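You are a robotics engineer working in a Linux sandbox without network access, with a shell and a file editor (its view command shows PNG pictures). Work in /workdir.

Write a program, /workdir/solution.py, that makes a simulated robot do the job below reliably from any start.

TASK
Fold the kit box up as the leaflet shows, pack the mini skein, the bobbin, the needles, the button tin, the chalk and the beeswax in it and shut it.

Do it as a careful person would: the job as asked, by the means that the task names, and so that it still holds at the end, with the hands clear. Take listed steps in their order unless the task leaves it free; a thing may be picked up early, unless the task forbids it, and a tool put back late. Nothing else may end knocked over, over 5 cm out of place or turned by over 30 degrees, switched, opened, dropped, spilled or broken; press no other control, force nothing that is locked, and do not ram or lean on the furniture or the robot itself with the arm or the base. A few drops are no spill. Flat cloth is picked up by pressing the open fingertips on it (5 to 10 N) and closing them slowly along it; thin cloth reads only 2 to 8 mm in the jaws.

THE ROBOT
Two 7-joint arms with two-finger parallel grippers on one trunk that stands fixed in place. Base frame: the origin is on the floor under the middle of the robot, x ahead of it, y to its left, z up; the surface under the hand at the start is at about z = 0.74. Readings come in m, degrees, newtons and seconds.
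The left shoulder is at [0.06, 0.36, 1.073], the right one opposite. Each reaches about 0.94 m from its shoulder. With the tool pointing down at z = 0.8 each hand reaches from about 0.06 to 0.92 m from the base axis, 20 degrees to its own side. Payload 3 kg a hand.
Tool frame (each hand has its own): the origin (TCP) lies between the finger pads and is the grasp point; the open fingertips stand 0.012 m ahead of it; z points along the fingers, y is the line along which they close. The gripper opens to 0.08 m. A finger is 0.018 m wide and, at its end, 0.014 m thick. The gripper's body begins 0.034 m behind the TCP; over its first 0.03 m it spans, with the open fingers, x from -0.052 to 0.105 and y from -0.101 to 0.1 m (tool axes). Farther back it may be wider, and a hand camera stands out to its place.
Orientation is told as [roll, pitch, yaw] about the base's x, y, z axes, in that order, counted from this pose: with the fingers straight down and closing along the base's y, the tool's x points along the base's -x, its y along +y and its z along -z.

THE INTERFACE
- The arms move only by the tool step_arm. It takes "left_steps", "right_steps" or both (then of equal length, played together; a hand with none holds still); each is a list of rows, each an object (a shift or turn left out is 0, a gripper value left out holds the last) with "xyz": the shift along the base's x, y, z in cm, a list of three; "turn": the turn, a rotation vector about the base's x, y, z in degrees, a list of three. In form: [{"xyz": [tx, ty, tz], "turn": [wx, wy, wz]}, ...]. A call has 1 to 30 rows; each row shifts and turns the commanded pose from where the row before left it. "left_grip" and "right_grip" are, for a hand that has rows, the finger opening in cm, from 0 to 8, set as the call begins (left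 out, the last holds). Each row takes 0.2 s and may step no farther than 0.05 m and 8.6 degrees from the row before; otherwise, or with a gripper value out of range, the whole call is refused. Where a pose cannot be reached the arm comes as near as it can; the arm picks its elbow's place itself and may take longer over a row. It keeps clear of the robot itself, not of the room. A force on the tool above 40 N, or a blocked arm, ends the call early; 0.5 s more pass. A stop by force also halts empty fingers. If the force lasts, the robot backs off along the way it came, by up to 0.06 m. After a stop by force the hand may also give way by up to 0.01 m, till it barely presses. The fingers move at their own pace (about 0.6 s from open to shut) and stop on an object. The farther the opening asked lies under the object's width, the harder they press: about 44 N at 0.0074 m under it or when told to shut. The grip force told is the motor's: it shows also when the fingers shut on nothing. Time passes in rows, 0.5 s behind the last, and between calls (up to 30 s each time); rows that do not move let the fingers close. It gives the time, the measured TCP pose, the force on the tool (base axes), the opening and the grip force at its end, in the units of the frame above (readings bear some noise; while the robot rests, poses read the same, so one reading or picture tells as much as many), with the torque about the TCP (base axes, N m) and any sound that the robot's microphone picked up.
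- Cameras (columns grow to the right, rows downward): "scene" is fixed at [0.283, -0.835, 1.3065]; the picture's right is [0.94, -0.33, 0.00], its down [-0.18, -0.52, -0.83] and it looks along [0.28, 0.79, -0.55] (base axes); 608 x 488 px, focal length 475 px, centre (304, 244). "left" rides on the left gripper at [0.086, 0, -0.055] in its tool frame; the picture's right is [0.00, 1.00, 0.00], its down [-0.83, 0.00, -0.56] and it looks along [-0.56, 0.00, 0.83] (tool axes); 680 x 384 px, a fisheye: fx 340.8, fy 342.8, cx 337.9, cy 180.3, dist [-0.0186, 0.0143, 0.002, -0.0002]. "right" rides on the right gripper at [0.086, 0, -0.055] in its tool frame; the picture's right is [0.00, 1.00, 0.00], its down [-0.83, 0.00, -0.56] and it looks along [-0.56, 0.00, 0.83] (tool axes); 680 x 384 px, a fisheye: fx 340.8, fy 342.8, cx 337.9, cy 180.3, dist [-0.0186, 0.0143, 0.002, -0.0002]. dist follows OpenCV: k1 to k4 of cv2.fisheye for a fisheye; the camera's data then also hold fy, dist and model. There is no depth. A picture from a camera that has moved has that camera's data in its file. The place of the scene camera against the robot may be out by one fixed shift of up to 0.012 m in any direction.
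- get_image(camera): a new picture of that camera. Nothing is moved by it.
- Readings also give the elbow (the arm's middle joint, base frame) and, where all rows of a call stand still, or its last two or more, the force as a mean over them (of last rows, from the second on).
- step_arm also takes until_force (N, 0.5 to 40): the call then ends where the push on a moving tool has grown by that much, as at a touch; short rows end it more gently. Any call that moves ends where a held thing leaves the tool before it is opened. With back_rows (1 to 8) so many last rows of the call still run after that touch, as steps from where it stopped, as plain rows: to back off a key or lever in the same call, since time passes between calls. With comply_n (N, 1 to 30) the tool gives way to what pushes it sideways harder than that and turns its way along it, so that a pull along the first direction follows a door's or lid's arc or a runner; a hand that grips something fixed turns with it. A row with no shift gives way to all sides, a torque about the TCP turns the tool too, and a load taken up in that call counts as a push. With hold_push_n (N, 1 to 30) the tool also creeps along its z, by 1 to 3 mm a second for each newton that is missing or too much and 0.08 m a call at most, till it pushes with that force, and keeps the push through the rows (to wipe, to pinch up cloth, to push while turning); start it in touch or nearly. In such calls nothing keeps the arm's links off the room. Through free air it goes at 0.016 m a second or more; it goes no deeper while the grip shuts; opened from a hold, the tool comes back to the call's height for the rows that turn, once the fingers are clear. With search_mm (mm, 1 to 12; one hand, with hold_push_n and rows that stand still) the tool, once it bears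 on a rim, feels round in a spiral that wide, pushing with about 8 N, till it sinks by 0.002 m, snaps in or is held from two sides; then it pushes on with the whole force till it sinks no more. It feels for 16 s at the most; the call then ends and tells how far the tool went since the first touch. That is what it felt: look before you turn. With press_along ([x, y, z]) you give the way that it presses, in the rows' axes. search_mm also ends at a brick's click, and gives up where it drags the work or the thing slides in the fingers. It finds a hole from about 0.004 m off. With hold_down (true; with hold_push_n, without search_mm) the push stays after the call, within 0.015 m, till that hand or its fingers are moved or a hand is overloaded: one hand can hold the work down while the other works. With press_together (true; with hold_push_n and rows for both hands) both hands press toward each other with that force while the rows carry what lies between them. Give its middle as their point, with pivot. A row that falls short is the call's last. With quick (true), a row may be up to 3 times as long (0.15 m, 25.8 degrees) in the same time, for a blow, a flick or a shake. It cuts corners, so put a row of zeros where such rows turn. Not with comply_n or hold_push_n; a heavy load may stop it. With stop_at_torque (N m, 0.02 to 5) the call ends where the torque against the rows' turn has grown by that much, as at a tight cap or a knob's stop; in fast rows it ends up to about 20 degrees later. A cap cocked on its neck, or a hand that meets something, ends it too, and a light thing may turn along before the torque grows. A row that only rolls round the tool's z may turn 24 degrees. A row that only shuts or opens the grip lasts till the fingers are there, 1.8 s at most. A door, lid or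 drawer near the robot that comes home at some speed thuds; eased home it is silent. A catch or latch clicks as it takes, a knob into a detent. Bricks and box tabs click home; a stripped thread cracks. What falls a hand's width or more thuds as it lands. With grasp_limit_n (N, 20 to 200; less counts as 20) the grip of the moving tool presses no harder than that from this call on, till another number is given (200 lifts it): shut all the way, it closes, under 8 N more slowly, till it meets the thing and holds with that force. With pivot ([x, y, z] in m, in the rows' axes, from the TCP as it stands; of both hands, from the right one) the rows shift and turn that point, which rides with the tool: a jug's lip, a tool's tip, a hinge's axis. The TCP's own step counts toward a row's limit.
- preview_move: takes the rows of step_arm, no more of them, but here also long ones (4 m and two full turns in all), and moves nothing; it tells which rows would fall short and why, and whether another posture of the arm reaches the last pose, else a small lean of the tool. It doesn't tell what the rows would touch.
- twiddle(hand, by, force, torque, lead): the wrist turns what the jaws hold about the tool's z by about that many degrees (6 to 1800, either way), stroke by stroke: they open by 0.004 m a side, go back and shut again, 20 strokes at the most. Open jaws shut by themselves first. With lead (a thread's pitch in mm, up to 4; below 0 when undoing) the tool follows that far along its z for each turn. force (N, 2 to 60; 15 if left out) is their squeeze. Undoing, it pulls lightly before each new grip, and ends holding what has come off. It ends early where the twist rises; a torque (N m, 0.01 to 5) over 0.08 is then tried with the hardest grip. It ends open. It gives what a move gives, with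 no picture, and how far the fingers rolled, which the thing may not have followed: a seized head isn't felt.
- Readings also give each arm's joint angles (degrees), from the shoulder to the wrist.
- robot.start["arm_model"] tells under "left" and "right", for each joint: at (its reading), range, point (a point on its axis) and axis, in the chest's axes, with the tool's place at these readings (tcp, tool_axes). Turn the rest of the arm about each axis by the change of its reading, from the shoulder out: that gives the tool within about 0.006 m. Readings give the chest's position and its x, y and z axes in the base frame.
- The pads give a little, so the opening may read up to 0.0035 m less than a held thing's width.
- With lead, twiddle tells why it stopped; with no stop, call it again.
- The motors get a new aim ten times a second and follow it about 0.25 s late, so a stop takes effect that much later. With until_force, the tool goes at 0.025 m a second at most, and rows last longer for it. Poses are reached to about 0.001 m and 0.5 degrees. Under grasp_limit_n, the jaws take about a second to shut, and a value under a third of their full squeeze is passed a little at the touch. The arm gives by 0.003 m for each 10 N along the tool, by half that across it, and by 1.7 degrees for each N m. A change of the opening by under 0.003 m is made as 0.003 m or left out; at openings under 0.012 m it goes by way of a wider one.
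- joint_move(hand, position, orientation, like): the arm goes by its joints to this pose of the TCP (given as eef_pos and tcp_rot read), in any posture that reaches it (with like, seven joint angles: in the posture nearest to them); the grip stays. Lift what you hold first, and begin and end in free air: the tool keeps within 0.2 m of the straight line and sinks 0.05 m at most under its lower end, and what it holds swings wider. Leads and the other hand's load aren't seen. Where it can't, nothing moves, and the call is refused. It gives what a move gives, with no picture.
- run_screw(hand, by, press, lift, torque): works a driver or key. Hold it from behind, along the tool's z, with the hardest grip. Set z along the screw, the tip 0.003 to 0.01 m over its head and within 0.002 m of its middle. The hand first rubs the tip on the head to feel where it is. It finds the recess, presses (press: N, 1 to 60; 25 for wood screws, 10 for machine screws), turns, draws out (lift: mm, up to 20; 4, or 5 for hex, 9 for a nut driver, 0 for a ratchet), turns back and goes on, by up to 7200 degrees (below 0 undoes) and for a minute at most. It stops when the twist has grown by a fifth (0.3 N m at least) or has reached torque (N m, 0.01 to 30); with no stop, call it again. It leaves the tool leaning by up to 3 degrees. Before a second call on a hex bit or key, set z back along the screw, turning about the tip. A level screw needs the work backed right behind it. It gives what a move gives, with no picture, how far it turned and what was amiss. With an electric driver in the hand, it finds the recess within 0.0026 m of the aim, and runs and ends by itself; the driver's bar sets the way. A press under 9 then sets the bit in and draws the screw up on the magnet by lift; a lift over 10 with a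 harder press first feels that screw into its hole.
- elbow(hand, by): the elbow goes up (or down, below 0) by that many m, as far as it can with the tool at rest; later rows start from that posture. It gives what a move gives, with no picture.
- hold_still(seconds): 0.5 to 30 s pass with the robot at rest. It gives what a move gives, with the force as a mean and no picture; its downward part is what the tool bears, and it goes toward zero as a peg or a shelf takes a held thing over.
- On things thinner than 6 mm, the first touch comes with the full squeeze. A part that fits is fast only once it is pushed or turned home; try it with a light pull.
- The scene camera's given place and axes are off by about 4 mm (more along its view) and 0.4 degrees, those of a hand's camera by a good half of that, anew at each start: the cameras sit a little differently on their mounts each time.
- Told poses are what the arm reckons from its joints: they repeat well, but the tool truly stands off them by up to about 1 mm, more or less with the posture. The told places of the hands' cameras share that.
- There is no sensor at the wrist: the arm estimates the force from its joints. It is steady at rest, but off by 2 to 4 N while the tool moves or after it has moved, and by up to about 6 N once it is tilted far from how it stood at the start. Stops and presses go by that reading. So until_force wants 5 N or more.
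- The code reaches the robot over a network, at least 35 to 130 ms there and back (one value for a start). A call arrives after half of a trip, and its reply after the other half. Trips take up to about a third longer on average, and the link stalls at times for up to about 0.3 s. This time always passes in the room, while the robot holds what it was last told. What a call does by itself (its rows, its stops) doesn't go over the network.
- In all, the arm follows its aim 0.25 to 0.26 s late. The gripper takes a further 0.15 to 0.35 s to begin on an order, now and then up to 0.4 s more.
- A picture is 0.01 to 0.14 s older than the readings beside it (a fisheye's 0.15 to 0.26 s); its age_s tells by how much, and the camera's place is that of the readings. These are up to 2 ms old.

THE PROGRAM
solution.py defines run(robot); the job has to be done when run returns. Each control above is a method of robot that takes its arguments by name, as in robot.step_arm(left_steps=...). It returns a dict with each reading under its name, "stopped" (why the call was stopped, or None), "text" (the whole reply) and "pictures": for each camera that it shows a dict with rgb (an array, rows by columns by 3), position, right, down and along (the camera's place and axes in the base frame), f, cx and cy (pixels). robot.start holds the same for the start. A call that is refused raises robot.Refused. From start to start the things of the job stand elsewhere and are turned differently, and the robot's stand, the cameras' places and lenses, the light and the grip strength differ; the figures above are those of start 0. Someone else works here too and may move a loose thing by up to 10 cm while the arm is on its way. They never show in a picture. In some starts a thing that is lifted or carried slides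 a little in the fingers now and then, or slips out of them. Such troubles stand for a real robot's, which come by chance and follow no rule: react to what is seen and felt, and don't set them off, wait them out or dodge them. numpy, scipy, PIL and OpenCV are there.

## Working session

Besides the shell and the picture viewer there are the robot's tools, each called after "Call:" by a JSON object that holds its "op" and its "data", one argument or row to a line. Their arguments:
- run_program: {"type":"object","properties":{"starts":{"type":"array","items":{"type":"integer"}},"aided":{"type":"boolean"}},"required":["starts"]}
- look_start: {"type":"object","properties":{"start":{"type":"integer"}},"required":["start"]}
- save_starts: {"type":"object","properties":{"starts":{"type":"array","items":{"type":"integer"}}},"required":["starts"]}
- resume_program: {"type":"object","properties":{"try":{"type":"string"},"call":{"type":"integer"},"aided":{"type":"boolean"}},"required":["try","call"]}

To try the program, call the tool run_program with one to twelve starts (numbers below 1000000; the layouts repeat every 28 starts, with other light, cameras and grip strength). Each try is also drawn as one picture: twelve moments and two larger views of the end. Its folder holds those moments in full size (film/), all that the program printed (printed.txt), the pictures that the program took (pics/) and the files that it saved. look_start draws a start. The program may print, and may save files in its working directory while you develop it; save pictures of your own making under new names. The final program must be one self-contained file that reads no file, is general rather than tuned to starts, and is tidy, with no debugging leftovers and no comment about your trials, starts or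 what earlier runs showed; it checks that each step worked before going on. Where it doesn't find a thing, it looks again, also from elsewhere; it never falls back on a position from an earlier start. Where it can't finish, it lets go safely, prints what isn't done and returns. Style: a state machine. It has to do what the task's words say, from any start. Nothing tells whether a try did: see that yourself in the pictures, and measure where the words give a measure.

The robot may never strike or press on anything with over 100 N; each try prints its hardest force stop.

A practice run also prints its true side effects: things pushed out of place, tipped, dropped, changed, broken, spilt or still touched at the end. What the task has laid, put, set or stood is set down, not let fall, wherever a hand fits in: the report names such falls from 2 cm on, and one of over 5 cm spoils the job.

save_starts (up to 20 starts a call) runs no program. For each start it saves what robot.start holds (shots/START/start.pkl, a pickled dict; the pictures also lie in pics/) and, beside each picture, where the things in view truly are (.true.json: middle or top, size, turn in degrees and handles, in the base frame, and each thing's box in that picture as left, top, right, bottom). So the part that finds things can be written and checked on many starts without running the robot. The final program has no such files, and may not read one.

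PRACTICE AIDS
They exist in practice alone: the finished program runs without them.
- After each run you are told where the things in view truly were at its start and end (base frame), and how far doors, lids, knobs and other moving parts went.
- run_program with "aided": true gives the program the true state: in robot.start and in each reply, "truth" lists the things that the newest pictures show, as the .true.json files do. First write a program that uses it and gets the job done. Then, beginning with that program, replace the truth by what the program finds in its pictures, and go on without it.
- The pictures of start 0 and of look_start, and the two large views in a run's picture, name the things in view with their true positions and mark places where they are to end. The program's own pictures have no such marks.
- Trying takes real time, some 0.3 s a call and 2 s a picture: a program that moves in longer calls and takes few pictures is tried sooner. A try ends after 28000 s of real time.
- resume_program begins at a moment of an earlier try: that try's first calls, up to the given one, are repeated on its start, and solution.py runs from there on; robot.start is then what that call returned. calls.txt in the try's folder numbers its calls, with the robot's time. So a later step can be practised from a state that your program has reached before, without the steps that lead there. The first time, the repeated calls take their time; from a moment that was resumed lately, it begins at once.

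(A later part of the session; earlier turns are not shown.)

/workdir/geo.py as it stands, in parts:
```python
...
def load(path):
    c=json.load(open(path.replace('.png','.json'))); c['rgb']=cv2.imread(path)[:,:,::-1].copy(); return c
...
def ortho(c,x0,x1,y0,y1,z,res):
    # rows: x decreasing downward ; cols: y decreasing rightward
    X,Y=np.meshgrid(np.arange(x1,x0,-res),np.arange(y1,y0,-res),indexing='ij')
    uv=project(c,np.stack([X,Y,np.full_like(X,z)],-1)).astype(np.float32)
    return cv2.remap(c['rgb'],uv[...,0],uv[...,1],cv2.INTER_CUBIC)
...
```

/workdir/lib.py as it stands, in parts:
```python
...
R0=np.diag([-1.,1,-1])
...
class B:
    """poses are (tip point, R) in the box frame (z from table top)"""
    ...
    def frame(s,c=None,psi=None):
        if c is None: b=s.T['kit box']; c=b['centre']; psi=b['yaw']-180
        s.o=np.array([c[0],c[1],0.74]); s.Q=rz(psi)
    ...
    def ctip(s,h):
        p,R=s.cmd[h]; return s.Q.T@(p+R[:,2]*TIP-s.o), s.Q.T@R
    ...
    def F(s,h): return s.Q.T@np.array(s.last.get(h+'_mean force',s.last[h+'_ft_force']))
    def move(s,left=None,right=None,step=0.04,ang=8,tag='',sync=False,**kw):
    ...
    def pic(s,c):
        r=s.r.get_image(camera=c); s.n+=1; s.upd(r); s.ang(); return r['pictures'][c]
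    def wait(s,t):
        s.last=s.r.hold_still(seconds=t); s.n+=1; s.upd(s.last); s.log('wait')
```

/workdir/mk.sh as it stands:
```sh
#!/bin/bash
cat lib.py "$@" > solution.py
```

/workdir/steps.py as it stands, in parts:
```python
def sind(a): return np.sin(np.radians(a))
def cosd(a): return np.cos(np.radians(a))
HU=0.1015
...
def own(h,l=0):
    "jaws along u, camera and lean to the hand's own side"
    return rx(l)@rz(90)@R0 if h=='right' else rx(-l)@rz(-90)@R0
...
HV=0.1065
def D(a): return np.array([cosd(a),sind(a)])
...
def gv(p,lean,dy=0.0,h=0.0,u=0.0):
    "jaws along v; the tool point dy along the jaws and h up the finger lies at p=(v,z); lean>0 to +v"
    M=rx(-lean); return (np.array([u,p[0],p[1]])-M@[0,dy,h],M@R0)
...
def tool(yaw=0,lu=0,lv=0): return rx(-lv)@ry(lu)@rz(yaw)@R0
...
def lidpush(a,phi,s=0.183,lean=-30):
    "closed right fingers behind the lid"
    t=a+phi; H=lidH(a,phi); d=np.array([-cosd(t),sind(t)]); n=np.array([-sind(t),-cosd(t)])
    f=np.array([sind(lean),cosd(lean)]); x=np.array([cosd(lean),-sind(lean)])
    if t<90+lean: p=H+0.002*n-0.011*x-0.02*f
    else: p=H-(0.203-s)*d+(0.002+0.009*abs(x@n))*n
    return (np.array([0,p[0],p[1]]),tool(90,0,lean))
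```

```bash
cd /workdir
cat > e.py <<'E'
def main(robot):
    b=B(robot); b.frame([0.524,0.032],2.2)
    fe=lambda v,z,l=20:(np.array([0,v,z]),own('left',l))
    b.last=robot.elbow(hand='left',by=0.1); print(b.last['left_elbow'])
    b.move(left=[fe(0.14,0.045,22),fe(0.16,0.06,15),fe(0.165,0.08,15),fe(0.165,0.08,15),fe(0.165,0.08,15)],right=[lidpush(91,f,0.055,-10) for f in (57,60,66,72,72)],tag='72'); print(b.last['left_elbow'])
    def tuck(f,FL,l=20):
        e=90-f; H=np.array([-HV,0.054])+0.203*D(e); t=H+0.045*D(e-FL)+0.0105*D(-l)-0.008*D(90-l)
        return fe(t[0],t[1],l)
    b.move(left=[tuck(72,a) for a in (40,50,60,70,80,90,100)]+[fe(0.102,0.064)]*3,step=0.008,tag='tuck'); b.pic('left')
    for f in (76,79,82):
        b.move(right=[lidpush(90,f,0.055,-10)]*3,step=0.01,tag=f'{f}')
    b.move(left=[fe(0.14,0.075),fe(0.16,0.12,10),(np.array([0,0.2,0.16]),own('left',0))],tag='away')
    for f in (86,90,94):
        b.move(right=[lidpush(90,f,0.055,-10)]*3,step=0.01,tag=f'{f}')
    b.wait(10); b.pic('scene')
    p,R=b.ctip('right')
    b.move(right=[(p+[0,0,0.02],R)]*2,step=0.005,tag='off')
    b.move(right=[(p+[0,-0.1,0.15],R),(p+[0.1,-0.2,0.2],R)],tag='off'); b.wait(5); b.pic('scene'); b.wait(30); b.pic('scene')
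E
./mk.sh steps.py e.py
```

```text
(no output)
```

Call:
{"op": "resume_program", "data": {
  "try": "058_start5",
  "call": 211,
  "aided": true
}}

```text
start 5: the program ran to its end; ended at 704 s after 19 calls; force stops 0; side effects: none; picture: runs/059_start5/film.png
truly, at the start (base frame, m): kit box middle [0.52, -0.049, 0.741], turned -178.0 degrees; mini skein middle [0.419, 0.186, 0.75], turned 85.0 degrees; kit box inside top [0.52, -0.051, 0.743], turned -178.0 degrees; bobbin middle [0.54, 0.451, 0.75], turned 163.0 degrees; needles middle [0.577, 0.351, 0.748], turned 84.0 degrees; button tin middle [0.641, 0.221, 0.749], turned 156.0 degrees; chalk middle [0.461, 0.264, 0.748], turned 158.0 degrees; beeswax middle [0.628, 0.452, 0.748], turned 153.0 degrees; kit box front wall middle [0.516, 0.084, 0.741], turned to -0.0 degrees (shut 90.0, open 0.0); kit box wall top middle [0.516, 0.114, 0.741], turned to -0.0 degrees (shut 90.0, open 0.0); kit box inner wall middle [0.515, 0.143, 0.741], turned to 0.0 degrees (shut 90.0, open 0.0); kit box left front ear middle [0.644, 0.087, 0.741], turned to -0.0 degrees (shut 90.0, open 0.0); kit box left side middle [0.648, -0.046, 0.741], turned to 0.0 degrees (shut 90.0, open 0.0); kit box right front ear middle [0.389, 0.08, 0.741], turned to -0.0 degrees (shut 90.0, open 0.0); kit box right side middle [0.392, -0.053, 0.741], turned to 0.0 degrees (shut 90.0, open 0.0); kit box back wall middle [0.524, -0.182, 0.741], turned to -0.0 degrees (shut 90.0, open 0.0)
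truly, at the end (base frame, m): kit box middle [0.524, 0.03, 0.741], turned -178.0 degrees; mini skein middle [0.419, 0.186, 0.75], turned 85.0 degrees; button tin middle [0.641, 0.221, 0.749], turned 156.0 degrees; chalk middle [0.461, 0.264, 0.748], turned 158.0 degrees; kit box wall top middle [0.519, 0.133, 0.796], turned to 73.1 degrees (shut 90.0, open 0.0); kit box front wall middle [0.519, 0.136, 0.768], turned to 89.8 degrees (shut 90.0, open 0.0); kit box inner wall middle [0.52, 0.129, 0.77], turned to 105.9 degrees (shut 90.0, open 0.0); kit box lid flap middle [0.52, 0.125, 0.766], turned to 85.9 degrees (shut 90.0, open 0.0); kit box lid middle [0.524, 0.023, 0.791], turned to 93.8 degrees (shut 90.0, open 0.0); kit box left lid wing middle [0.62, 0.03, 0.77], turned to 92.2 degrees (shut 90.0, open 0.0); kit box left side middle [0.625, 0.034, 0.768], turned to 89.6 degrees (shut 90.0, open 0.0); kit box right side middle [0.422, 0.025, 0.768], turned to 89.6 degrees (shut 90.0, open 0.0); kit box right lid wing middle [0.427, 0.022, 0.77], turned to 90.3 degrees (shut 90.0, open 0.0); kit box left back ear middle [0.6, -0.071, 0.768], turned to 89.9 degrees (shut 90.0, open 0.0); kit box back wall middle [0.528, -0.078, 0.768], turned to 88.0 degrees (shut 90.0, open 0.0); kit box right back ear middle [0.456, -0.077, 0.768], turned to 89.5 degrees (shut 90.0, open 0.0)
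truly, parts that move: kit box front wall turns from 90 (shut) to 0 (open) degrees: -0 at the start, -0 to 90.4 on the way, 89.8 at the end; kit box wall top turns from 90 (shut) to 0 (open) degrees: -0 at the start, -0 to 73.5 on the way, 73.1 at the end; kit box inner wall turns from 90 (shut) to 0 (open) degrees: 0 at the start, 0 to 105.9 on the way, 105.9 at the end; kit box left front ear turns from 90 (shut) to 0 (open) degrees: -0 at the start, -0 to 90 on the way, 89.6 at the end; kit box left side turns from 90 (shut) to 0 (open) degrees: 0 at the start, 0 to 89.6 on the way, 89.6 at the end; kit box right front ear turns from 90 (shut) to 0 (open) degrees: -0 at the start, -0 to 90 on the way, 89.6 at the end; kit box right side turns from 90 (shut) to 0 (open) degrees: 0 at the start, 0 to 89.6 on the way, 89.6 at the end; kit box back wall turns from 90 (shut) to 0 (open) degrees: -0 at the start, -0 to 90.5 on the way, 88 at the end
[0.275, 0.358, 1.319]
#1 72 L 0.1,165.5,79.5 F-1,-2,2 R -0.6,-53.3,73.0 F0,-1,2 || -1,3,1 y-178 t0 LFE=90 LBE=91 RBE=92 FW=90 WT=73 IW=106 BW=90 LID=72 LW=93 RW=91 FL=47
[0.2239, 0.3371, 1.355]
#2 tuck L 0.8,102.8,63.9 F-1.4,-0.2,1.3 || -1,2,1 y-178 t0 LFE=90 RFE=90 LBE=91 RBE=92 FW=90 WT=73 IW=106 BW=90 LID=72 LW=93 FL=100
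     || -1,2,1 y-178 t0 LFE=90 RFE=90 LBE=91 RBE=92 FW=90 WT=73 IW=106 BW=90 LID=72 LW=93 FL=100
#4 76 R -0.2,-53.7,73.5 F-2.0,-5.3,11.5 || -1,2,1 y-178 t0 LFE=90 RFE=90 LBE=91 RBE=92 FW=90 WT=73 IW=106 BW=90 LID=72 LW=93 FL=100
#5 79 R 0.7,-53.5,66.5 F-2.4,-5.2,11.0 || -0,-2,1 y-178 t0 LFE=90 RFE=90 LBE=91 RBE=92 FW=90 WT=73 IW=106 BW=89 LID=81 LW=93 FL=94
#6 82 R -0.6,-51.9,64.7 F0.3,-1.6,3.6 || -1,-1,1 y-178 t0 LFE=90 RFE=90 LBE=89 RBE=89 FW=90 WT=73 IW=106 BW=87 LID=85 LW=93 FL=91
#7 away L 0.7,200.5,160.1 F1,-3,1 || -0,-1,1 y-178 t0 LS=89 RS=90 LBE=89 RBE=89 WT=73 IW=106 BW=87 LID=85 LW=93 RW=91 FL=91
#8 86 R -0.2,-51.9,61.8 F-1.2,0.1,5.1 || -0,-2,1 y-178 t0 LS=89 RS=90 LBE=89 RBE=89 WT=73 IW=106 BW=87 LID=88 LW=92 RW=90 FL=90
#9 90 R 0.1,-52.4,57.9 F-0.4,-2.0,4.6 || -0,-2,1 y-178 t0 LS=89 RS=90 LBE=89 RBE=90 WT=73 IW=106 BW=88 LID=92 LW=92 RW=90 FL=88
#10 94 R -0.2,-51.4,56.1 F0.6,-2.3,5.6 || -0,-2,1 y-178 t0 LS=90 RS=90 LBE=90 RBE=90 WT=73 IW=106 BW=88 LID=94 LW=92 RW=90 FL=86
#11 wait L 0.5,200.6,160.1 F1.1,-3.0,2.0 R -0.2,-51.4,56.1 F0.5,-2.3,5.7 || -0,-2,1 y-178 t0 LS=90 RS=90 LBE=90 RBE=90 WT=73 IW=106 BW=88 LID=94 LW=92 RW=90 FL=86
     || -0,-2,1 y-178 t0 LS=90 RS=90 LBE=90 RBE=90 WT=73 IW=106 BW=88 LID=94 LW=92 RW=90 FL=86
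#13 off R -0.4,-51.4,73.7 F-1,-2,0 || -0,-2,1 y-178 t0 LS=90 RS=90 LBE=90 RBE=90 WT=73 IW=106 BW=88 LID=94 LW=92 RW=90 FL=86
#14 off R 99.5,-251.2,253.8 F1,-1,0 || -0,-2,1 y-178 t0 LS=90 RS=90 LFE=90 RFE=90 FW=90 WT=73 IW=106 LID=94 LW=92 RW=90 FL=86
#15 wait L 0.4,200.4,160.1 F1.1,-1.6,3.4 R 99.6,-251.1,253.8 F1.1,-1.2,0.0 || -0,-2,1 y-178 t0 LS=90 RS=90 LFE=90 RFE=90 FW=90 WT=73 IW=106 LID=94 LW=92 RW=90 FL=86
     || -0,-2,1 y-178 t0 LS=90 RS=90 LFE=90 RFE=90 FW=90 WT=73 IW=106 LID=94 LW=92 RW=90 FL=86
#17 wait L 0.4,200.4,160.1 F1.0,-1.6,3.3 R 99.6,-251.1,253.8 F1.2,-1.3,-0.0 || -0,-2,1 y-178 t0 LS=90 RS=90 LFE=90 RFE=90 FW=90 WT=73 IW=106 LID=94 LW=92 RW=90 FL=86
     || -0,-2,1 y-178 t0 LS=90 RS=90 LFE=90 RFE=90 FW=90 WT=73 IW=106 LID=94 LW=92 RW=90 FL=86
```

```bash
cd /workdir
tail -2 runs/059_start5/calls.txt; for r in 029 031 032 033 034; do echo "== $r"; cut -c1-190 runs/${r}_start5/printed.txt | sed 's/LS=.. RS=.. LFE=.. RFE=..//' | tail -22; done
```

```text
229 703.4 s hold_still
230 703.5 s get_image
== 029
#7 release L -1.4,185.6,2.8 F-2,-0,6 w79.8 || -0,-4,1 y-178 t0 LFE=90 RFE=91 RBE=-1 IW=20
shift [ 0.4 -3.7  0. ]
     || -0,-0,1 y-178 t0 LFE=90 RFE=91 RBE=-1 IW=20
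#9 45 L -1.4,158.3,36.6 F-1,2,1 w80.1 || -0,-0,1 y-178 t0 LFE=90 RFE=91 RBE=-1 FW=7 WT=8 IW=37
#10 85 L -1.3,110.4,51.5 F-0.5,2.6,3.1 w80.1 || -0,-0,1 y-178 t0 LFE=90 RFE=91 RBE=-1 FW=12 WT=13 IW=88
#11 release L -1.9,175.4,90.2 F-1,-2,0 w79.8 || -0,-0,1 y-178 t0 LFE=90 RFE=91 RBE=-1 FW=1 WT=1 IW=43
     || -0,-0,1 y-178 t0 LFE=90 RFE=91 RBE=-1 FW=1 WT=1 IW=43
#13  L -0.9,262.4,17.1 F-0,-2,3 w39.8 || -0,-0,1 y-178 t0 LS=80 RS=80 RBE=-1 FW=1 WT=1 IW=43
#14 0 36 L -1.5,232.2,17.3 F-0.8,-1.5,2.6 w39.8 || 1,-0,1 y-178 t0 LS=80 RS=80 RBE=-1 FW=1 WT=1 IW=44
#15 4 55 L -2.0,220.8,33.2 F-1.1,-0.1,0.8 w39.8 || 1,-0,2 y-178 t0 LS=80 RFE=91 RBE=-1 FW=6 WT=3 IW=53
#16 8 75 L -1.7,204.0,44.6 F0.4,0.2,0.9 w39.5 || 1,-0,2 y-178 t0 LFE=90 RFE=91 RBE=-1 FW=10 WT=6 IW=66
#17 25 78 L -1.8,183.6,60.7 F-0.1,2.2,0.2 w39.5 || -0,-0,4 y-178 t1 LFE=90 RFE=91 RBE=-1 FW=23 WT=8 IW=74 BW=1
#18 45 78 L -1.6,157.6,71.0 F-1.0,1.3,2.7 w39.5 || -0,-0,3 y-178 t1 LFE=90 RFE=91 RBE=-1 FW=44 WT=8 IW=74
#19 65 78 L -1.2,129.6,72.7 F-0.8,0.4,4.6 w39.5 || -0,-0,1 y-178 t0 LFE=90 RFE=91 RBE=-1 FW=66 WT=8 IW=71
#20 78 78 L -1.3,108.4,70.0 F-0.3,-0.6,3.1 w39.8 || -0,-0,1 y-178 t0 LFE=90 RFE=91 RBE=-1 FW=81 WT=7 IW=69
#21  R -0.7,-199.9,98.2 F1,-2,-0 w79.5 || -0,-1,1 y-178 t0 LFE=90 RFE=91 FW=80 WT=7 IW=71
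#22 flat L -0.8,86.1,57.8 F0.6,-0.2,5.1 w39.8 || 1,-8,1 y-178 t0 LFE=92 RFE=92 RBE=-1 FW=91 WT=9 IW=79
     || 1,-8,1 y-178 t0 LFE=92 RFE=92 RBE=-1 FW=91 WT=9 IW=79
#24 z0.04 L -0.3,87.5,49.3 F-3.9,-2.6,13.1 w40.3 || 1,-8,1 y-178 t0 RS=80 LFE=91 RFE=91 FW=91 WT=10 IW=96
#25 z0.03 L 0.9,86.6,44.7 F-5.4,0.2,29.0 w40.0 || 1,-8,1 y-178 t0 RS=81 LFE=91 RFE=91 FW=91 WT=14 IW=102
#26 z0.02 L 3.1,82.2,42.5 F0,-3,6 w40.3 STOP in row 4 (left hand): the force on the tool passed i || 2,-5,1 y-178 t0 LS=82 LFE=91 RFE=91 FW=90 WT=11 IW=105
DONE early
== 031
[-0.0018  0.0958  0.0371] [-3. -2.  8.] None {'LS': 83.1, 'RS': 90.0, 'LFE': 89.6, 'RFE': 89.7, 'FW': 89.8, 'WT': 10.0, 'IW': 115.4}
[-0.0024  0.0955  0.0357] [-2. -1.  6.] None {'LS': 83.7, 'RS': 90.0, 'LFE': 89.6, 'RFE': 89.6, 'FW': 89.7, 'WT': 10.0, 'IW': 117.2}
[-0.0021  0.0953  0.0325] [-1. -3.  8.] None {'LS': 84.0, 'RS': 90.0, 'LFE': 89.6, 'RFE': 89.6, 'FW': 89.9, 'WT': 10.5, 'IW': 120.0}
[-0.0023  0.0957  0.0315] [-1. -3.  6.] None {'LS': 84.6, 'RS': 90.0, 'LFE': 89.6, 'RFE': 89.6, 'FW': 89.8, 'WT': 10.5, 'IW': 121.8}
[-0.0023  0.0955  0.0286] [-1. -4.  7.] None {'LS': 84.9, 'RS': 90.0, 'LFE': 89.6, 'RFE': 89.6, 'FW': 89.9, 'WT': 10.9, 'IW': 123.9}
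[-0.0024  0.0959  0.0277] [-1. -3.  6.] None {'LS': 85.4, 'RS': 90.0, 'LFE': 89.6, 'RFE': 89.6, 'FW': 90.0, 'WT': 10.6, 'IW': 125.8}
[-0.0026  0.0952  0.0245] [-1. -4.  6.] None {'LS': 85.6, 'RS': 90.0, 'LFE': 89.9, 'RFE': 89.9, 'FW': 90.4, 'WT': 10.4, 'IW': 127.9}
[-0.0027  0.0956  0.0236] [-1. -3.  5.] None {'LS': 86.0, 'RS': 90.0, 'LFE': 89.8, 'RFE': 89.9, 'FW': 90.3, 'WT': 10.4, 'IW': 128.8}
[-0.0021  0.0953  0.0205] [-1. -3.  7.] None {'LS': 86.2, 'RS': 90.0, 'LFE': 89.9, 'RFE': 90.0, 'FW': 90.4, 'WT': 11.5, 'IW': 129.8}
[-0.0026  0.0956  0.0199] [-1. -3.  6.] None {'LS': 86.6, 'RS': 90.1, 'LFE': 89.9, 'RFE': 90.0, 'FW': 90.4, 'WT': 11.5, 'IW': 130.6}
     || 0,1,2 y-178 t0  RBE=-1 FW=90 WT=12 IW=131 LW=1 RW=1
     || 0,1,2 y-178 t0  RBE=-1 FW=90 WT=12 IW=131 LW=1 RW=1
== 032
#1  L -0.9,91.3,18.9 F-1.6,-3.0,3.9 w35.6 || -1,1,2 y-177 t0  RBE=-1 FW=90 WT=10 IW=132 RW=1
1.1 #2  L -1.0,93.0,18.3 F0.0,-4.4,3.4 w32.5 || -1,1,2 y-177 t0  RBE=-1 FW=90 WT=13 IW=133 RW=1
11.4 #3  L 0.4,97.2,17.9 F0.5,-2.7,3.1 w19.3 STOP in row 4 (left hand): the held thing left the tool;  || -0,-1,2 y-178 t0  RBE=-1 FW=90 WT=34 IW=128 RW=1
12.7 #4  L -0.4,97.3,19.5 F-0.9,-4.7,2.6 w21.6 || -1,0,2 y-177 t0  RBE=-1 FW=90 WT=30 IW=129 RW=1
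5.6 #5  L -0.0,99.1,19.8 F-1.9,-3.7,2.3 w16.8 STOP in row 8 (left hand): the held thing left the tool;  || -1,-1,2 y-178 t0  RBE=-1 FW=90 WT=41 IW=126 RW=1
3.8 #6  L -0.4,101.2,19.7 F-2.0,-3.7,2.9 w13.4 || -1,0,2 y-178 t0  RBE=-1 FW=90 WT=46 IW=125 RW=1
8.9 #7  L -0.1,102.9,19.6 F-1.8,-1.9,2.7 w8.7 || -1,-1,2 y-178 t0  RBE=-1 FW=90 WT=57 IW=122 RW=1
oint angles: [31.3, 18.8, 3.7, 148.6, 44.7, 10.3, -101.3]
right_elbow: [0.211, -0.2619, 1.3462]
left joints allow a turn about the tool's z of: [290.0, -70.0]
chest position: [0.0001, 0.0001, 1.0729]
chest axes: [[1.0, 0.0, 0.0], [0.0, 1.0, 0.0], [0.0, 0.0, 1.0]]
stops so far: 1, the hardest at 44 N
#8 wait L -0.1,102.9,19.6 F-1.7,-1.4,2.6 w8.7 R -102.0,-74.7,30.0 F-1.0,-1.7,0.8 w2.8 || -1,-1,2 y-178 t0  RBE=-1 FW=90 WT=58 IW=121 RW=1
#9 free L 0.1,103.0,99.9 F-1,-3,2 w39.8 || -0,-1,2 y-178 t0  RBE=-1 FW=52 WT=31 IW=79 RW=1
#10  R -102.0,-74.8,109.6 F0,-2,-1 w39.5 || -0,-1,2 y-178 t0  RBE=-1 FW=52 WT=31 IW=79 RW=1
     || -0,-1,2 y-178 t0 RS=80 LFE=87 RFE=90 RBE=-1 FW=52 WT=31 IW=79
     || -0,-1,2 y-178 t0 RS=80 LFE=87 RFE=90 RBE=-1 FW=52 WT=31 IW=79
== 033
#1  L 0.5,101.5,20.4 F-0.8,-0.7,2.5 w12.9 || -0,0,2 y-178 t0  RBE=-1 FW=90 WT=49 IW=123 RW=1
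#2  L 0.7,101.8,17.2 F-0.8,-0.8,6.0 w12.6 || -0,0,2 y-178 t0  RBE=-1 FW=90 WT=51 IW=123 RW=1
[] []
#3  L 0.8,101.7,14.4 F-0.4,-0.7,6.3 w12.6 || -0,0,2 y-178 t0  RBE=-1 FW=90 WT=51 IW=122 RW=1
[] []
#4  L 1.0,101.9,13.1 F0.2,0.5,10.6 w12.6 || -0,0,2 y-178 t0  RBE=-1 FW=90 WT=52 IW=122 RW=1
[] []
#5  L 1.2,101.9,12.8 F-2.9,2.4,17.4 w12.6 || -0,0,2 y-178 t0  RBE=-1 FW=90 WT=53 IW=121 RW=1
[] []
#6  L 1.3,101.8,12.7 F-6.0,4.1,24.8 w12.9 || -0,0,2 y-178 t0  RBE=-1 FW=90 WT=54 IW=120 RW=1
[] []
#7  L 1.8,102.8,12.4 F-5.2,3.5,23.8 w8.7 || -1,-1,2 y-178 t0  RBE=-1 FW=90 WT=59 IW=120 RW=1
[] []
#8 wait L 2.0,102.5,12.2 F-4.5,3.4,23.4 w8.7 R -101.7,-74.1,30.2 F-0.2,-3.5,0.6 w2.5 || -1,-1,2 y-178 t0  RBE=-1 FW=90 WT=60 IW=120 RW=1
#9 free L -0.1,102.8,100.6 F-1,-0,1 w39.8 || 0,-0,2 y-178 t0  RBE=-1 FW=52 WT=32 IW=79 RW=1
#10  R -102.0,-74.5,109.8 F0,-2,0 w39.8 || 0,-0,2 y-178 t0  RBE=-1 FW=52 WT=32 IW=79 RW=1
     || 0,-0,2 y-178 t0 RS=80 LFE=87 RFE=90 RBE=-1 FW=52 WT=32 IW=79
     || 0,-0,2 y-178 t0 RS=80 LFE=87 RFE=90 RBE=-1 FW=52 WT=32 IW=79
== 034
more [  1.8 100.9  12.5] [-2. -1.  6.] 12.3 2 d pose is now the measured one False LS=87.9 FW=90.2 WT=58.5 IW=116.9
wait [  2.1 101.   12.5] [-2. -1.  6.] 12.3 3  False LS=87.9 FW=90.2 WT=58.3 IW=116.9
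v0.105 [  2.2 100.3  11.1] [-3.  6. 33.] 14.0 8  False LS=88.3 FW=90.4 WT=68.7 IW=105.3
v0.102 [  2.2 100.   11. ] [-4. 11. 35.] 14.0 8  False LS=88.3 FW=90.5 WT=69.4 IW=104.5
v0.108 [  2.2 100.5  10.9] [-3.  0. 32.] 13.7 6  False LS=88.3 FW=89.5 WT=70.6 IW=103.7
v0.111 [  2.2 100.6  10.9] [-1. -6. 30.] 13.4 6  False LS=88.3 FW=89.5 WT=70.7 IW=103.7
v0.114 [  2.1 100.7  11.2] [ -0. -13.  28.] 13.4 6  False LS=88.3 FW=89.5 WT=70.7 IW=103.8
v0.108 [  2.1 100.6  11.2] [-2.  2. 32.] 13.4 6  False LS=88.3 FW=89.5 WT=70.6 IW=103.9
g20 [  2.3 101.1  11.3] [-3.  0. 32.] 12.3 19  False LS=88.2 FW=89.6 WT=69.9 IW=105.8
wait [  2.5 102.3  11.1] [-2.  2. 32.] 9.0 20  False LS=88.4 FW=90.0 WT=71.3 IW=108.8
v0.104 [  2.5 102.1  10.9] [-3. 10. 34.] 9.2 21  False LS=88.5 FW=90.4 WT=73.0 IW=107.1
v0.1 [  3.4 100.3  10.6] [-2. 15. 33.] 9.2 21  False LS=88.6 FW=90.5 WT=74.6 IW=105.6
v0.108 [  3.4 100.6  10.4] [ 1. -2. 28.] 9.2 21  False LS=88.7 FW=89.9 WT=77.0 IW=103.4
v0.112 [  2.8 102.2  10.4] [ 2. -7. 27.] 9.2 21  False LS=88.7 FW=89.7 WT=78.4 IW=101.9
v0.116 [  2.4 103.6  10.3] [  1. -12.  26.] 9.2 21  False LS=88.7 FW=89.7 WT=79.5 IW=100.9
v0.108 [  2.4 103.4  10.2] [-2.  4. 30.] 9.2 21  True LS=88.8 FW=90.0 WT=80.2 IW=100.2
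     || 0,-0,2 y-178 t0  RBE=-1 FW=90 WT=80 IW=100
```

```bash
cd /workdir
python3 - <<'E'
from geo import *
import glob,pickle
T=[]
for s in range(28):
    tr={}
    for f in glob.glob(f'shots/{s}/pics/*.true.json'):
        j=json.load(open(f)); 
        for t in (j if isinstance(j,list) else j.get('things',j.get('truth'))): tr[t['name']]=t
    b=tr['kit box']; l=tr.get('kit box leaflet')
    st=pickle.load(open(f'shots/{s}/start.pkl','rb'))
    print(s,b['centre'][:2],round(b['yaw']-180 if b['yaw']>0 else b['yaw']+180),'leaf',l and (l['centre'][:2],l['yaw']),'L',st['left_eef_pos'],'R',st['right_eef_pos'], st['chest position'])
    c=load(f'shots/{s}/pics/000_scene.png'); o=ortho(c,0.15,1.1,-0.7,0.62,0.74,0.005).copy()
    for x in (0.2,0.3,0.4,0.5,0.8,0.9):
        i=int((1.1-x)/0.005); o[i,::6]=(255,255,0)
    for y in (-0.3,0,0.3): o[::6,int((0.62-y)/0.005)]=(255,0,0)
    cv2.putText(o,str(s),(3,14),0,0.5,(255,255,0),1); T.append(o)
T+= [T[0]*0]*2
cv2.imwrite('v/a.png',np.vstack([np.hstack(T[i*6:i*6+6]) for i in range(5)])[:,:,::-1])
print(l)
E
```

```text
0 [0.595, -0.046] -26 leaf None L [0.5168, 0.3972, 1.0688] R [0.6484, -0.0306, 0.979] [0.0, -0.0001, 1.0728]
1 [0.615, -0.036] 11 leaf None L [0.5694, 0.3767, 0.9835] R [0.583, -0.1201, 0.9838] [-0.0, 0.0003, 1.0731]
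2 [0.547, 0.022] -27 leaf None L [0.4284, 0.4279, 1.0292] R [0.5251, -0.0055, 1.0028] [-0.0, -0.0, 1.0729]
3 [0.449, -0.016] 10 leaf ([0.801, 0.019], -90.0) L [0.4561, 0.4928, 0.9847] R [0.6566, -0.0252, 1.0203] [-0.0001, 0.0, 1.0731]
4 [0.468, -0.138] -4 leaf None L [0.3929, 0.3989, 1.0175] R [0.4809, -0.069, 0.9943] [0.0002, -0.0, 1.073]
5 [0.52, -0.049] 2 leaf None L [0.3856, 0.4233, 1.0537] R [0.5281, 0.025, 1.0615] [0.0001, 0.0001, 1.0729]
6 [0.549, -0.043] -11 leaf None L [0.5156, 0.3645, 1.0217] R [0.4067, -0.0583, 1.0499] [-0.0, 0.0, 1.0732]
7 [0.564, -0.014] -15 leaf None L [0.39, 0.3902, 1.0294] R [0.5986, 0.0333, 1.0142] [0.0002, 0.0001, 1.0729]
8 [0.411, -0.091] 1 leaf ([0.717, -0.129], -90.0) L [0.3974, 0.3949, 1.0068] R [0.5575, -0.0022, 1.0233] [0.0, 0.0, 1.0729]
9 [0.522, 0.031] -8 leaf None L [0.4231, 0.4434, 0.9878] R [0.5688, 0.0244, 0.9805] [-0.0001, 0.0, 1.073]
10 [0.525, -0.114] -14 leaf ([0.934, -0.047], -81.0) L [0.5949, 0.3572, 1.0519] R [0.6306, -0.1246, 1.0423] [-0.0001, -0.0001, 1.073]
11 [0.656, -0.079] -17 leaf None L [0.5186, 0.3254, 1.0417] R [0.4086, -0.0402, 1.0683] [0.0002, 0.0, 1.073]
12 [0.486, -0.038] -2 leaf None L [0.3864, 0.405, 1.0004] R [0.4847, 0.0267, 1.062] [0.0002, 0.0002, 1.0732]
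13 [0.503, -0.155] -7 leaf ([0.779, -0.077], -81.0) L [0.5593, 0.3672, 1.0083] R [0.5513, -0.1065, 1.0397] [-0.0, 0.0001, 1.073]
14 [0.415, -0.053] 31 leaf ([0.796, -0.018], -94.0) L [0.5029, 0.4151, 1.0533] R [0.6291, -0.0214, 1.0805] [-0.0, -0.0, 1.0729]
15 [0.457, -0.117] -13 leaf ([0.74, -0.056], -91.0) L [0.4952, 0.4242, 1.05] R [0.4822, -0.0555, 1.0235] [-0.0001, -0.0001, 1.073]
16 [0.701, -0.059] 4 leaf None L [0.4874, 0.428, 1.0076] R [0.6424, -0.0331, 1.0201] [-0.0002, -0.0003, 1.073]
17 [0.39, -0.028] 0 leaf None L [0.2996, 0.4377, 1.0818] R [0.4787, 0.0789, 1.0462] [-0.0001, -0.0002, 1.0731]
18 [0.464, -0.003] -8 leaf ([0.796, 0.004], -95.0) L [0.4956, 0.4365, 0.9915] R [0.5823, -0.0112, 1.0228] [-0.0, -0.0002, 1.0731]
19 [0.595, -0.059] 20 leaf None L [0.3717, 0.382, 1.0161] R [0.4834, -0.0482, 1.0349] [-0.0001, -0.0001, 1.0728]
20 [0.415, -0.021] 8 leaf ([0.742, -0.041], -80.0) L [0.3681, 0.4176, 1.0812] R [0.4833, 0.0438, 1.0425] [-0.0002, 0.0, 1.073]
21 [0.527, -0.071] -31 leaf ([0.876, -0.016], -99.0) L [0.4495, 0.4422, 1.0473] R [0.6858, -0.127, 0.9821] [0.0, -0.0, 1.0729]
22 [0.589, -0.073] -30 leaf None L [0.4528, 0.3843, 1.0485] R [0.512, -0.0913, 1.0649] [0.0001, 0.0001, 1.0731]
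23 [0.535, -0.03] -13 leaf None L [0.5762, 0.3787, 1.0777] R [0.4796, -0.0735, 0.986] [0.0002, 0.0001, 1.073]
24 [0.449, 0.038] 3 leaf ([0.773, 0.033], -89.0) L [0.4238, 0.4917, 1.0135] R [0.5698, 0.0355, 0.9819] [0.0, 0.0001, 1.073]
25 [0.549, -0.07] -15 leaf None L [0.5018, 0.3438, 1.0524] R [0.4839, -0.0366, 0.9995] [-0.0, -0.0, 1.073]
26 [0.454, -0.079] 12 leaf ([0.767, 0.072], -85.0) L [0.4345, 0.4973, 1.0606] R [0.5487, -0.0316, 1.0082] [0.0001, -0.0, 1.073]
27 [0.506, -0.125] -13 leaf None L [0.4151, 0.3772, 1.0223] R [0.4827, -0.0512, 1.0087] [-0.0, -0.0, 1.0729]
None
```

View /workdir/v/a.png

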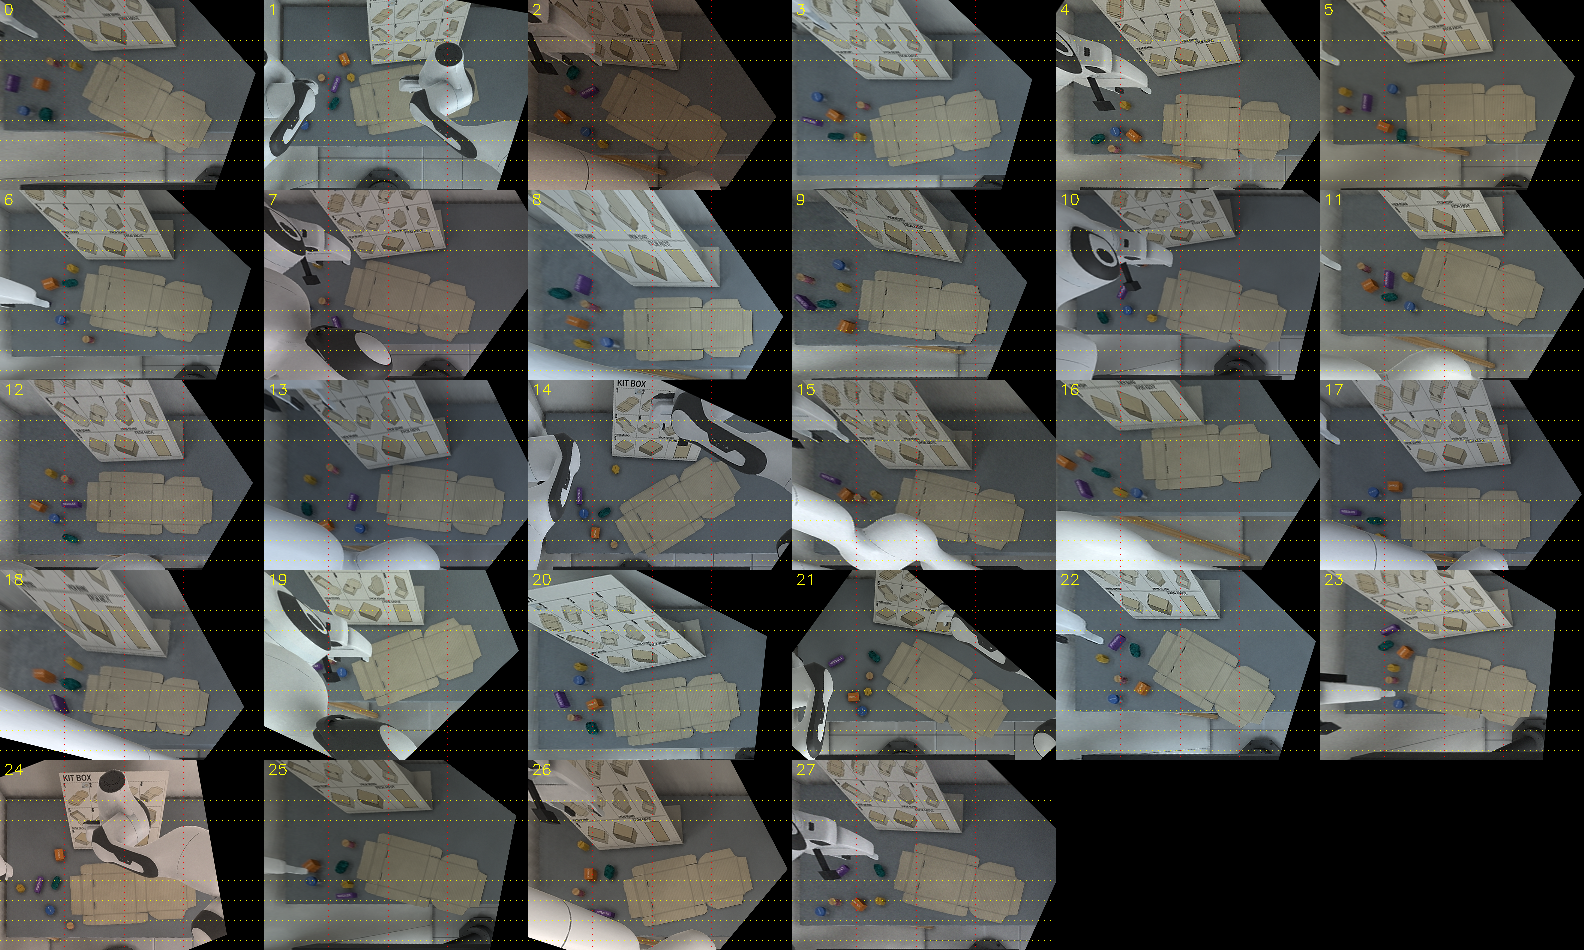

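```bash
cd /workdir
cat > e.py <<'E'
def chain(a,w,i,r,off=0.0):
    return np.array([HV,0.0015])+0.053*D(a)+0.0067*D(a+w)+r*D(a+w+i)+off*D(a+w+i-90)
def main(robot):
    b=B(robot); b.frame([0.524,-0.050],2)
    hold=lambda z=0.025,u=-HU:(np.array([u,-0.075,z]),own('right',12))
    U=-0.06; w=0.04; h=0.045
    b.move(right=[hold(0.1,-0.106),hold(0.025,-0.106)],left=[gv((0.25,0.12),10,w/2,u=U)],right_grip=4,left_grip=4,tag='at')
    b.move(right=[hold()]*4,right_grip=0,tag='pinch')
    b.move(right=[hold(0.025+h,-HU+0.004)]*3,step=0.01,tag='lift'); b.pic('left')
    z0=(0.142-U)*h/0.2435
    def scoop(a,zt,l=30,d=0.016):
        e=np.array([HV,0.0015+zt])+0.111*D(a)+0.0015*D(a-90)
        if a+l<90: return gv(e,l,w/2,d,U)
        return gv(np.array([HV,0.0015])+(0.111-d)*D(a)+0.0015*D(a-90),l,w/2,0,U)
    p,R=scoop(0,z0)
    b.move(left=[(p+[0,0.03,0.03],R),(p+[0,0.025,0],R),(p+[0,-0.001,0],R)],step=0.02,tag='under')
    T=np.linspace(0,1,7)[1:]
    b.move(left=[scoop(np.degrees(np.arcsin(z0*t/0.111)),z0*(1-t)) for t in T],right=[hold(0.025+h*(1-t)-0.001*t,-HU+0.004*(1-t)) for t in T],tag='down')
    b.move(left=[scoop(a,0,np.interp(a,[40,90],[30,15])) for a in (25,30,35,40,45,50)],step=0.01,tag='50')
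    b.move(left=[scoop(a,0,np.interp(a,[40,90],[30,15])) for a in (55,60,65,70,75,80,85,90,90,90)],step=0.01,tag='90')
    b.wait(2)
    b.move(left=[scoop(a,0,20) for a in (80,70,60,50,40)]+[gv((0.215,0.06),20,w/2,u=U),gv((0.215,0.11),20,w/2,u=U),gv((0.275,0.11),20,w/2,u=U)],step=0.02,tag='hop')
    def G(a,wt,i,r,l,lead=0.0):
        th=a+wt+i-90
        return gv(chain(a,wt,i,r,0.0015-lead+0.007*abs(cosd(th+l))),l,-w/2-0.007,0,U)
    b.move(left=[gv((0.215,0.05),25,-w/2-0.007,0,U)]+[G(a,0,0,0.024,25) for a in (40,50,60,70,80,90)],step=0.01,tag='up')
    for wt in (15,30,45,60,75,90):
        b.move(left=[G(90,wt,5,np.interp(wt,[30,90],[0.022,0.032]),np.interp(wt,[30,90],[25,15]),0.004)]*3,step=0.005,tag=f'wt{wt}')
    b.pic('scene')
    for i in (20,35,50):
        b.move(left=[G(90,90,i,0.04,12,0.002)]*3,step=0.005,tag=f'i{i}')
E
./mk.sh steps.py e.py
```

```text
(no output)
```

Call:
{"op": "resume_program", "data": {
  "try": "021_start5",
  "call": 38,
  "aided": true
}}

```text
start 5: the program ran to its end; ended at 172 s after 21 calls; force stops 1, the hardest at 44 N; side effects: kit inner is still touched; kit right side is still touched; picture: runs/060_start5/film.png
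truly, at the start (base frame, m): kit box middle [0.52, -0.049, 0.741], turned -178.0 degrees; mini skein middle [0.419, 0.186, 0.75], turned 85.0 degrees; kit box inside top [0.52, -0.051, 0.743], turned -178.0 degrees; bobbin middle [0.54, 0.451, 0.75], turned 163.0 degrees; needles middle [0.577, 0.351, 0.748], turned 84.0 degrees; button tin middle [0.641, 0.221, 0.749], turned 156.0 degrees; chalk middle [0.461, 0.264, 0.748], turned 158.0 degrees; beeswax middle [0.628, 0.452, 0.748], turned 153.0 degrees; kit box front wall middle [0.516, 0.084, 0.741], turned to -0.0 degrees (shut 90.0, open 0.0); kit box wall top middle [0.516, 0.114, 0.741], turned to -0.0 degrees (shut 90.0, open 0.0); kit box inner wall middle [0.515, 0.143, 0.741], turned to 0.0 degrees (shut 90.0, open 0.0); kit box left front ear middle [0.644, 0.087, 0.741], turned to -0.0 degrees (shut 90.0, open 0.0); kit box left side middle [0.648, -0.046, 0.741], turned to 0.0 degrees (shut 90.0, open 0.0); kit box right front ear middle [0.389, 0.08, 0.741], turned to -0.0 degrees (shut 90.0, open 0.0); kit box right side middle [0.392, -0.053, 0.741], turned to 0.0 degrees (shut 90.0, open 0.0); kit box back wall middle [0.524, -0.182, 0.741], turned to -0.0 degrees (shut 90.0, open 0.0)
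truly, at the end (base frame, m): kit box middle [0.524, -0.051, 0.741], turned -178.0 degrees; mini skein middle [0.419, 0.186, 0.75], turned 85.0 degrees; kit box inside top [0.524, -0.052, 0.743], turned -178.0 degrees; bobbin middle [0.54, 0.451, 0.75], turned 163.0 degrees; needles middle [0.577, 0.351, 0.748], turned 84.0 degrees; button tin middle [0.641, 0.221, 0.749], turned 156.0 degrees; chalk middle [0.461, 0.264, 0.748], turned 158.0 degrees; beeswax middle [0.628, 0.452, 0.748], turned 153.0 degrees; kit box right front ear middle [0.449, 0.049, 0.768], turned to 91.4 degrees (shut 90.0, open 0.0); kit box right back ear middle [0.426, -0.186, 0.768], turned to -1.1 degrees (shut 90.0, open 0.0); kit box inner wall middle [0.521, 0.035, 0.78], turned to 98.4 degrees (shut 90.0, open 0.0); kit box front wall middle [0.521, 0.056, 0.768], turned to 89.2 degrees (shut 90.0, open 0.0); kit box wall top middle [0.521, 0.054, 0.797], turned to 41.8 degrees (shut 90.0, open 0.0); kit box right side middle [0.423, -0.054, 0.768], turned to 89.9 degrees (shut 90.0, open 0.0); kit box back wall middle [0.528, -0.184, 0.741], turned to 0.0 degrees (shut 90.0, open 0.0); kit box left front ear middle [0.596, 0.054, 0.771], turned to 90.3 degrees (shut 90.0, open 0.0)
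truly, parts that move: kit box front wall turns from 90 (shut) to 0 (open) degrees: -0 at the start, -0 to 91.6 on the way, 89.2 at the end; kit box wall top turns from 90 (shut) to 0 (open) degrees: -0 at the start, -0 to 44.5 on the way, 41.8 at the end; kit box inner wall turns from 90 (shut) to 0 (open) degrees: 0 at the start, 0 to 98.4 on the way, 98.4 at the end; kit box left front ear turns from 90 (shut) to 0 (open) degrees: -0 at the start, -0.3 to 156.7 on the way, 90.3 at the end; kit box left side turns from 90 (shut) to 0 (open) degrees: 0 at the start, 0 to 134.5 on the way, 80.2 at the end; kit box right front ear turns from 90 (shut) to 0 (open) degrees: -0 at the start, -6.2 to 159 on the way, 91.4 at the end; kit box right side turns from 90 (shut) to 0 (open) degrees: 0 at the start, -0.1 to 138.7 on the way, 89.9 at the end; kit box back wall turns from 90 (shut) to 0 (open) degrees: -0 at the start, -0.1 to 0.3 on the way, 0 at the end
#1 at L -61.7,230.7,123.5 F0,-3,2 w40.0 R -105.3,-74.7,25.1 F1,0,0 w39.5 || 0,0,2 y-178 t0 RS=80 RFE=91 RBE=-1 RW=1
#2 pinch R -102.0,-74.5,24.7 F0.7,-0.3,0.2 w2.5 || 0,0,1 y-178 t0 RS=90 RFE=91 RBE=-1 RW=1
#3 lift R -97.6,-75.2,69.7 F-0.3,-0.9,-0.4 w2.5 || 2,-0,27 y-178 t11 RS=79 RFE=91 RBE=-1 RW=1
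     || 2,-0,27 y-178 t11 RS=79 RFE=91 RBE=-1 RW=1
#5 under L -61.2,192.5,32.9 F-1,1,2 w40.6 || 2,-2,27 y-178 t11 RS=79 LFE=90 RFE=91 RBE=-1 FW=1
#6 down L -61.6,186.4,32.6 F-2,0,3 w40.3 R -101.6,-75.3,24.8 F-1,-2,3 w2.5 || 1,-2,2 y-178 t0 RS=90 LFE=90 RFE=91 RBE=-1 FW=12 WT=7 IW=6
#7 50 L -61.7,153.8,79.7 F-1,1,-0 w40.3 || 1,-1,2 y-178 t0 RS=90 LFE=90 RFE=91 RBE=-1 FW=41 WT=9 IW=8
#8 90 L -61.3,89.7,100.8 F-1.4,-0.5,2.4 w40.3 || -0,-1,1 y-178 t0 RS=90 LFE=90 RFE=91 RBE=-1 FW=84 WT=7 IW=6
#9 wait L -61.3,89.7,100.8 F-1.4,-0.4,2.6 w40.3 R -102.1,-75.0,24.6 F-0.4,-1.8,2.7 w2.5 || -0,-1,1 y-178 t0 RS=90 LFE=90 RFE=91 RBE=-1 FW=84 WT=6 IW=5
#10 hop L -61.1,256.0,116.2 F-3,-3,3 w40.0 || -1,0,2 y-178 t0 RS=90 RFE=91 RBE=-1 FW=44 WT=1 IW=1 RW=1
#11 up L -60.8,138.5,73.4 F-1,1,1 w39.8 || 0,0,2 y-178 t0 RS=90 LFE=90 RFE=91 RBE=-1 FW=88 WT=3 IW=3
#12 wt15 L -60.5,125.2,71.3 F0.9,4.1,2.6 w39.5 || -0,-1,2 y-178 t0 RS=90 LFE=92 RFE=98 RBE=-1 FW=91 WT=12 IW=9
#13 wt30 L -60.4,118.0,68.1 F-0.3,5.1,4.0 w39.2 || -0,-2,1 y-178 t0 RS=90 LFE=95 RFE=110 RBE=-1 FW=91 WT=21 IW=12
#14 wt45 L -60.3,109.8,64.5 F-0.9,6.8,3.0 w39.2 || -0,-3,2 y-178 t0 RS=90 LFE=97 RFE=113 RBE=-1 FW=91 WT=37 IW=12
#15 wt60 L -59.8,103.7,59.9 F1.3,8.5,6.0 w38.9 || 1,-4,1 y-179 t0 RS=90 LFE=98 RFE=117 RBE=-1 FW=92 WT=43 IW=20
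#16 wt75 L -59.4,98.5,56.9 F-2.6,9.7,15.1 w39.2 || 1,-4,1 y-179 t0 RS=90 LFE=98 RFE=124 RBE=-1 FW=92 WT=44 IW=34
#17 wt90 L -58.6,94.2,51.5 F-1.0,5.7,19.7 w39.8 || 1,-4,1 y-179 t0 RS=90 LFE=97 RFE=113 RBE=-1 FW=91 WT=40 IW=57
     || 1,-4,1 y-179 t0 RS=90 LFE=97 RFE=113 RBE=-1 FW=91 WT=40 IW=58
#19 i20 L -60.0,86.8,40.7 F0.3,0.0,8.5 w40.3 || -0,-2,1 y-178 t0 RS=90 LFE=94 RFE=100 RBE=-1 FW=91 WT=44 IW=71
#20 i35 L -60.7,88.8,32.7 F0.1,-3.6,8.5 w40.3 || -0,-1,1 y-178 t0 RS=90 LFE=93 RFE=91 RBE=-1 FW=90 WT=42 IW=85
#21 i50 L -60.5,94.1,25.0 F-1.1,-5.7,10.6 w40.6 || -0,-1,1 y-178 t0 RS=90 LFE=90 RFE=91 RBE=-1 FW=89 WT=42 IW=98
```

```bash
cd /workdir; cp e.py v/e_front.py
cat > e.py <<'E'
def main(robot):
    b=B(robot); b.frame(); print(b.o)
    s=1
    def push(u,z): return (np.array([s*(u+0.009),0,z]),tool(0,0,0))
    fen=lambda gap,z:(np.array([-s*(HU+0.0015+0.009+gap),0,0.001+z]),tool(0,-s*12,0))
    b.move(left=[(np.array([0.1,0.25,0.15]),R0)],right=[(np.array([-0.1,-0.25,0.15]),R0)],left_grip=8,right_grip=8)
    b.move(left=[(np.array([-0.13,0.25,0.15]),R0)],right=[(np.array([0.13,-0.25,0.15]),R0)])
    b.move(left=[fen(0.012,0.1),fen(0.012,0.008),fen(-0.001,0.0)],right=[push(0.125,0.1),push(0.125,0.04),push(0.125,0.04)],tag='at')
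    print(b.last['left_elbow'],b.last['right_elbow'])
    r=0.042
    P=lambda A:push(HU+r*cosd(A)-0.0005*sind(A),0.0015+r*sind(A)-0.0005*cosd(A))
    b.move(right=[P(A) for A in np.linspace(90,135,6)]+[P(135)]*2,step=0.01,tag='135')
    p,R=P(135)
    for d in (3,6,9,12,15,18):
        b.move(right=[(p+np.array([-0.55,0,-0.83])*d/1000,R)]*4,step=0.001,tag=f'+{d}')
        if np.linalg.norm(b.F('right'))>27: break
    b.wait(20)
    b.move(right=[P(A) for A in np.linspace(135,90,6)]+[push(0.125,0.04),push(0.125,0.1)],step=0.01,tag='back'); b.wait(5); b.pic('scene')
E
./mk.sh steps.py e.py
```

```text
(no output)
```

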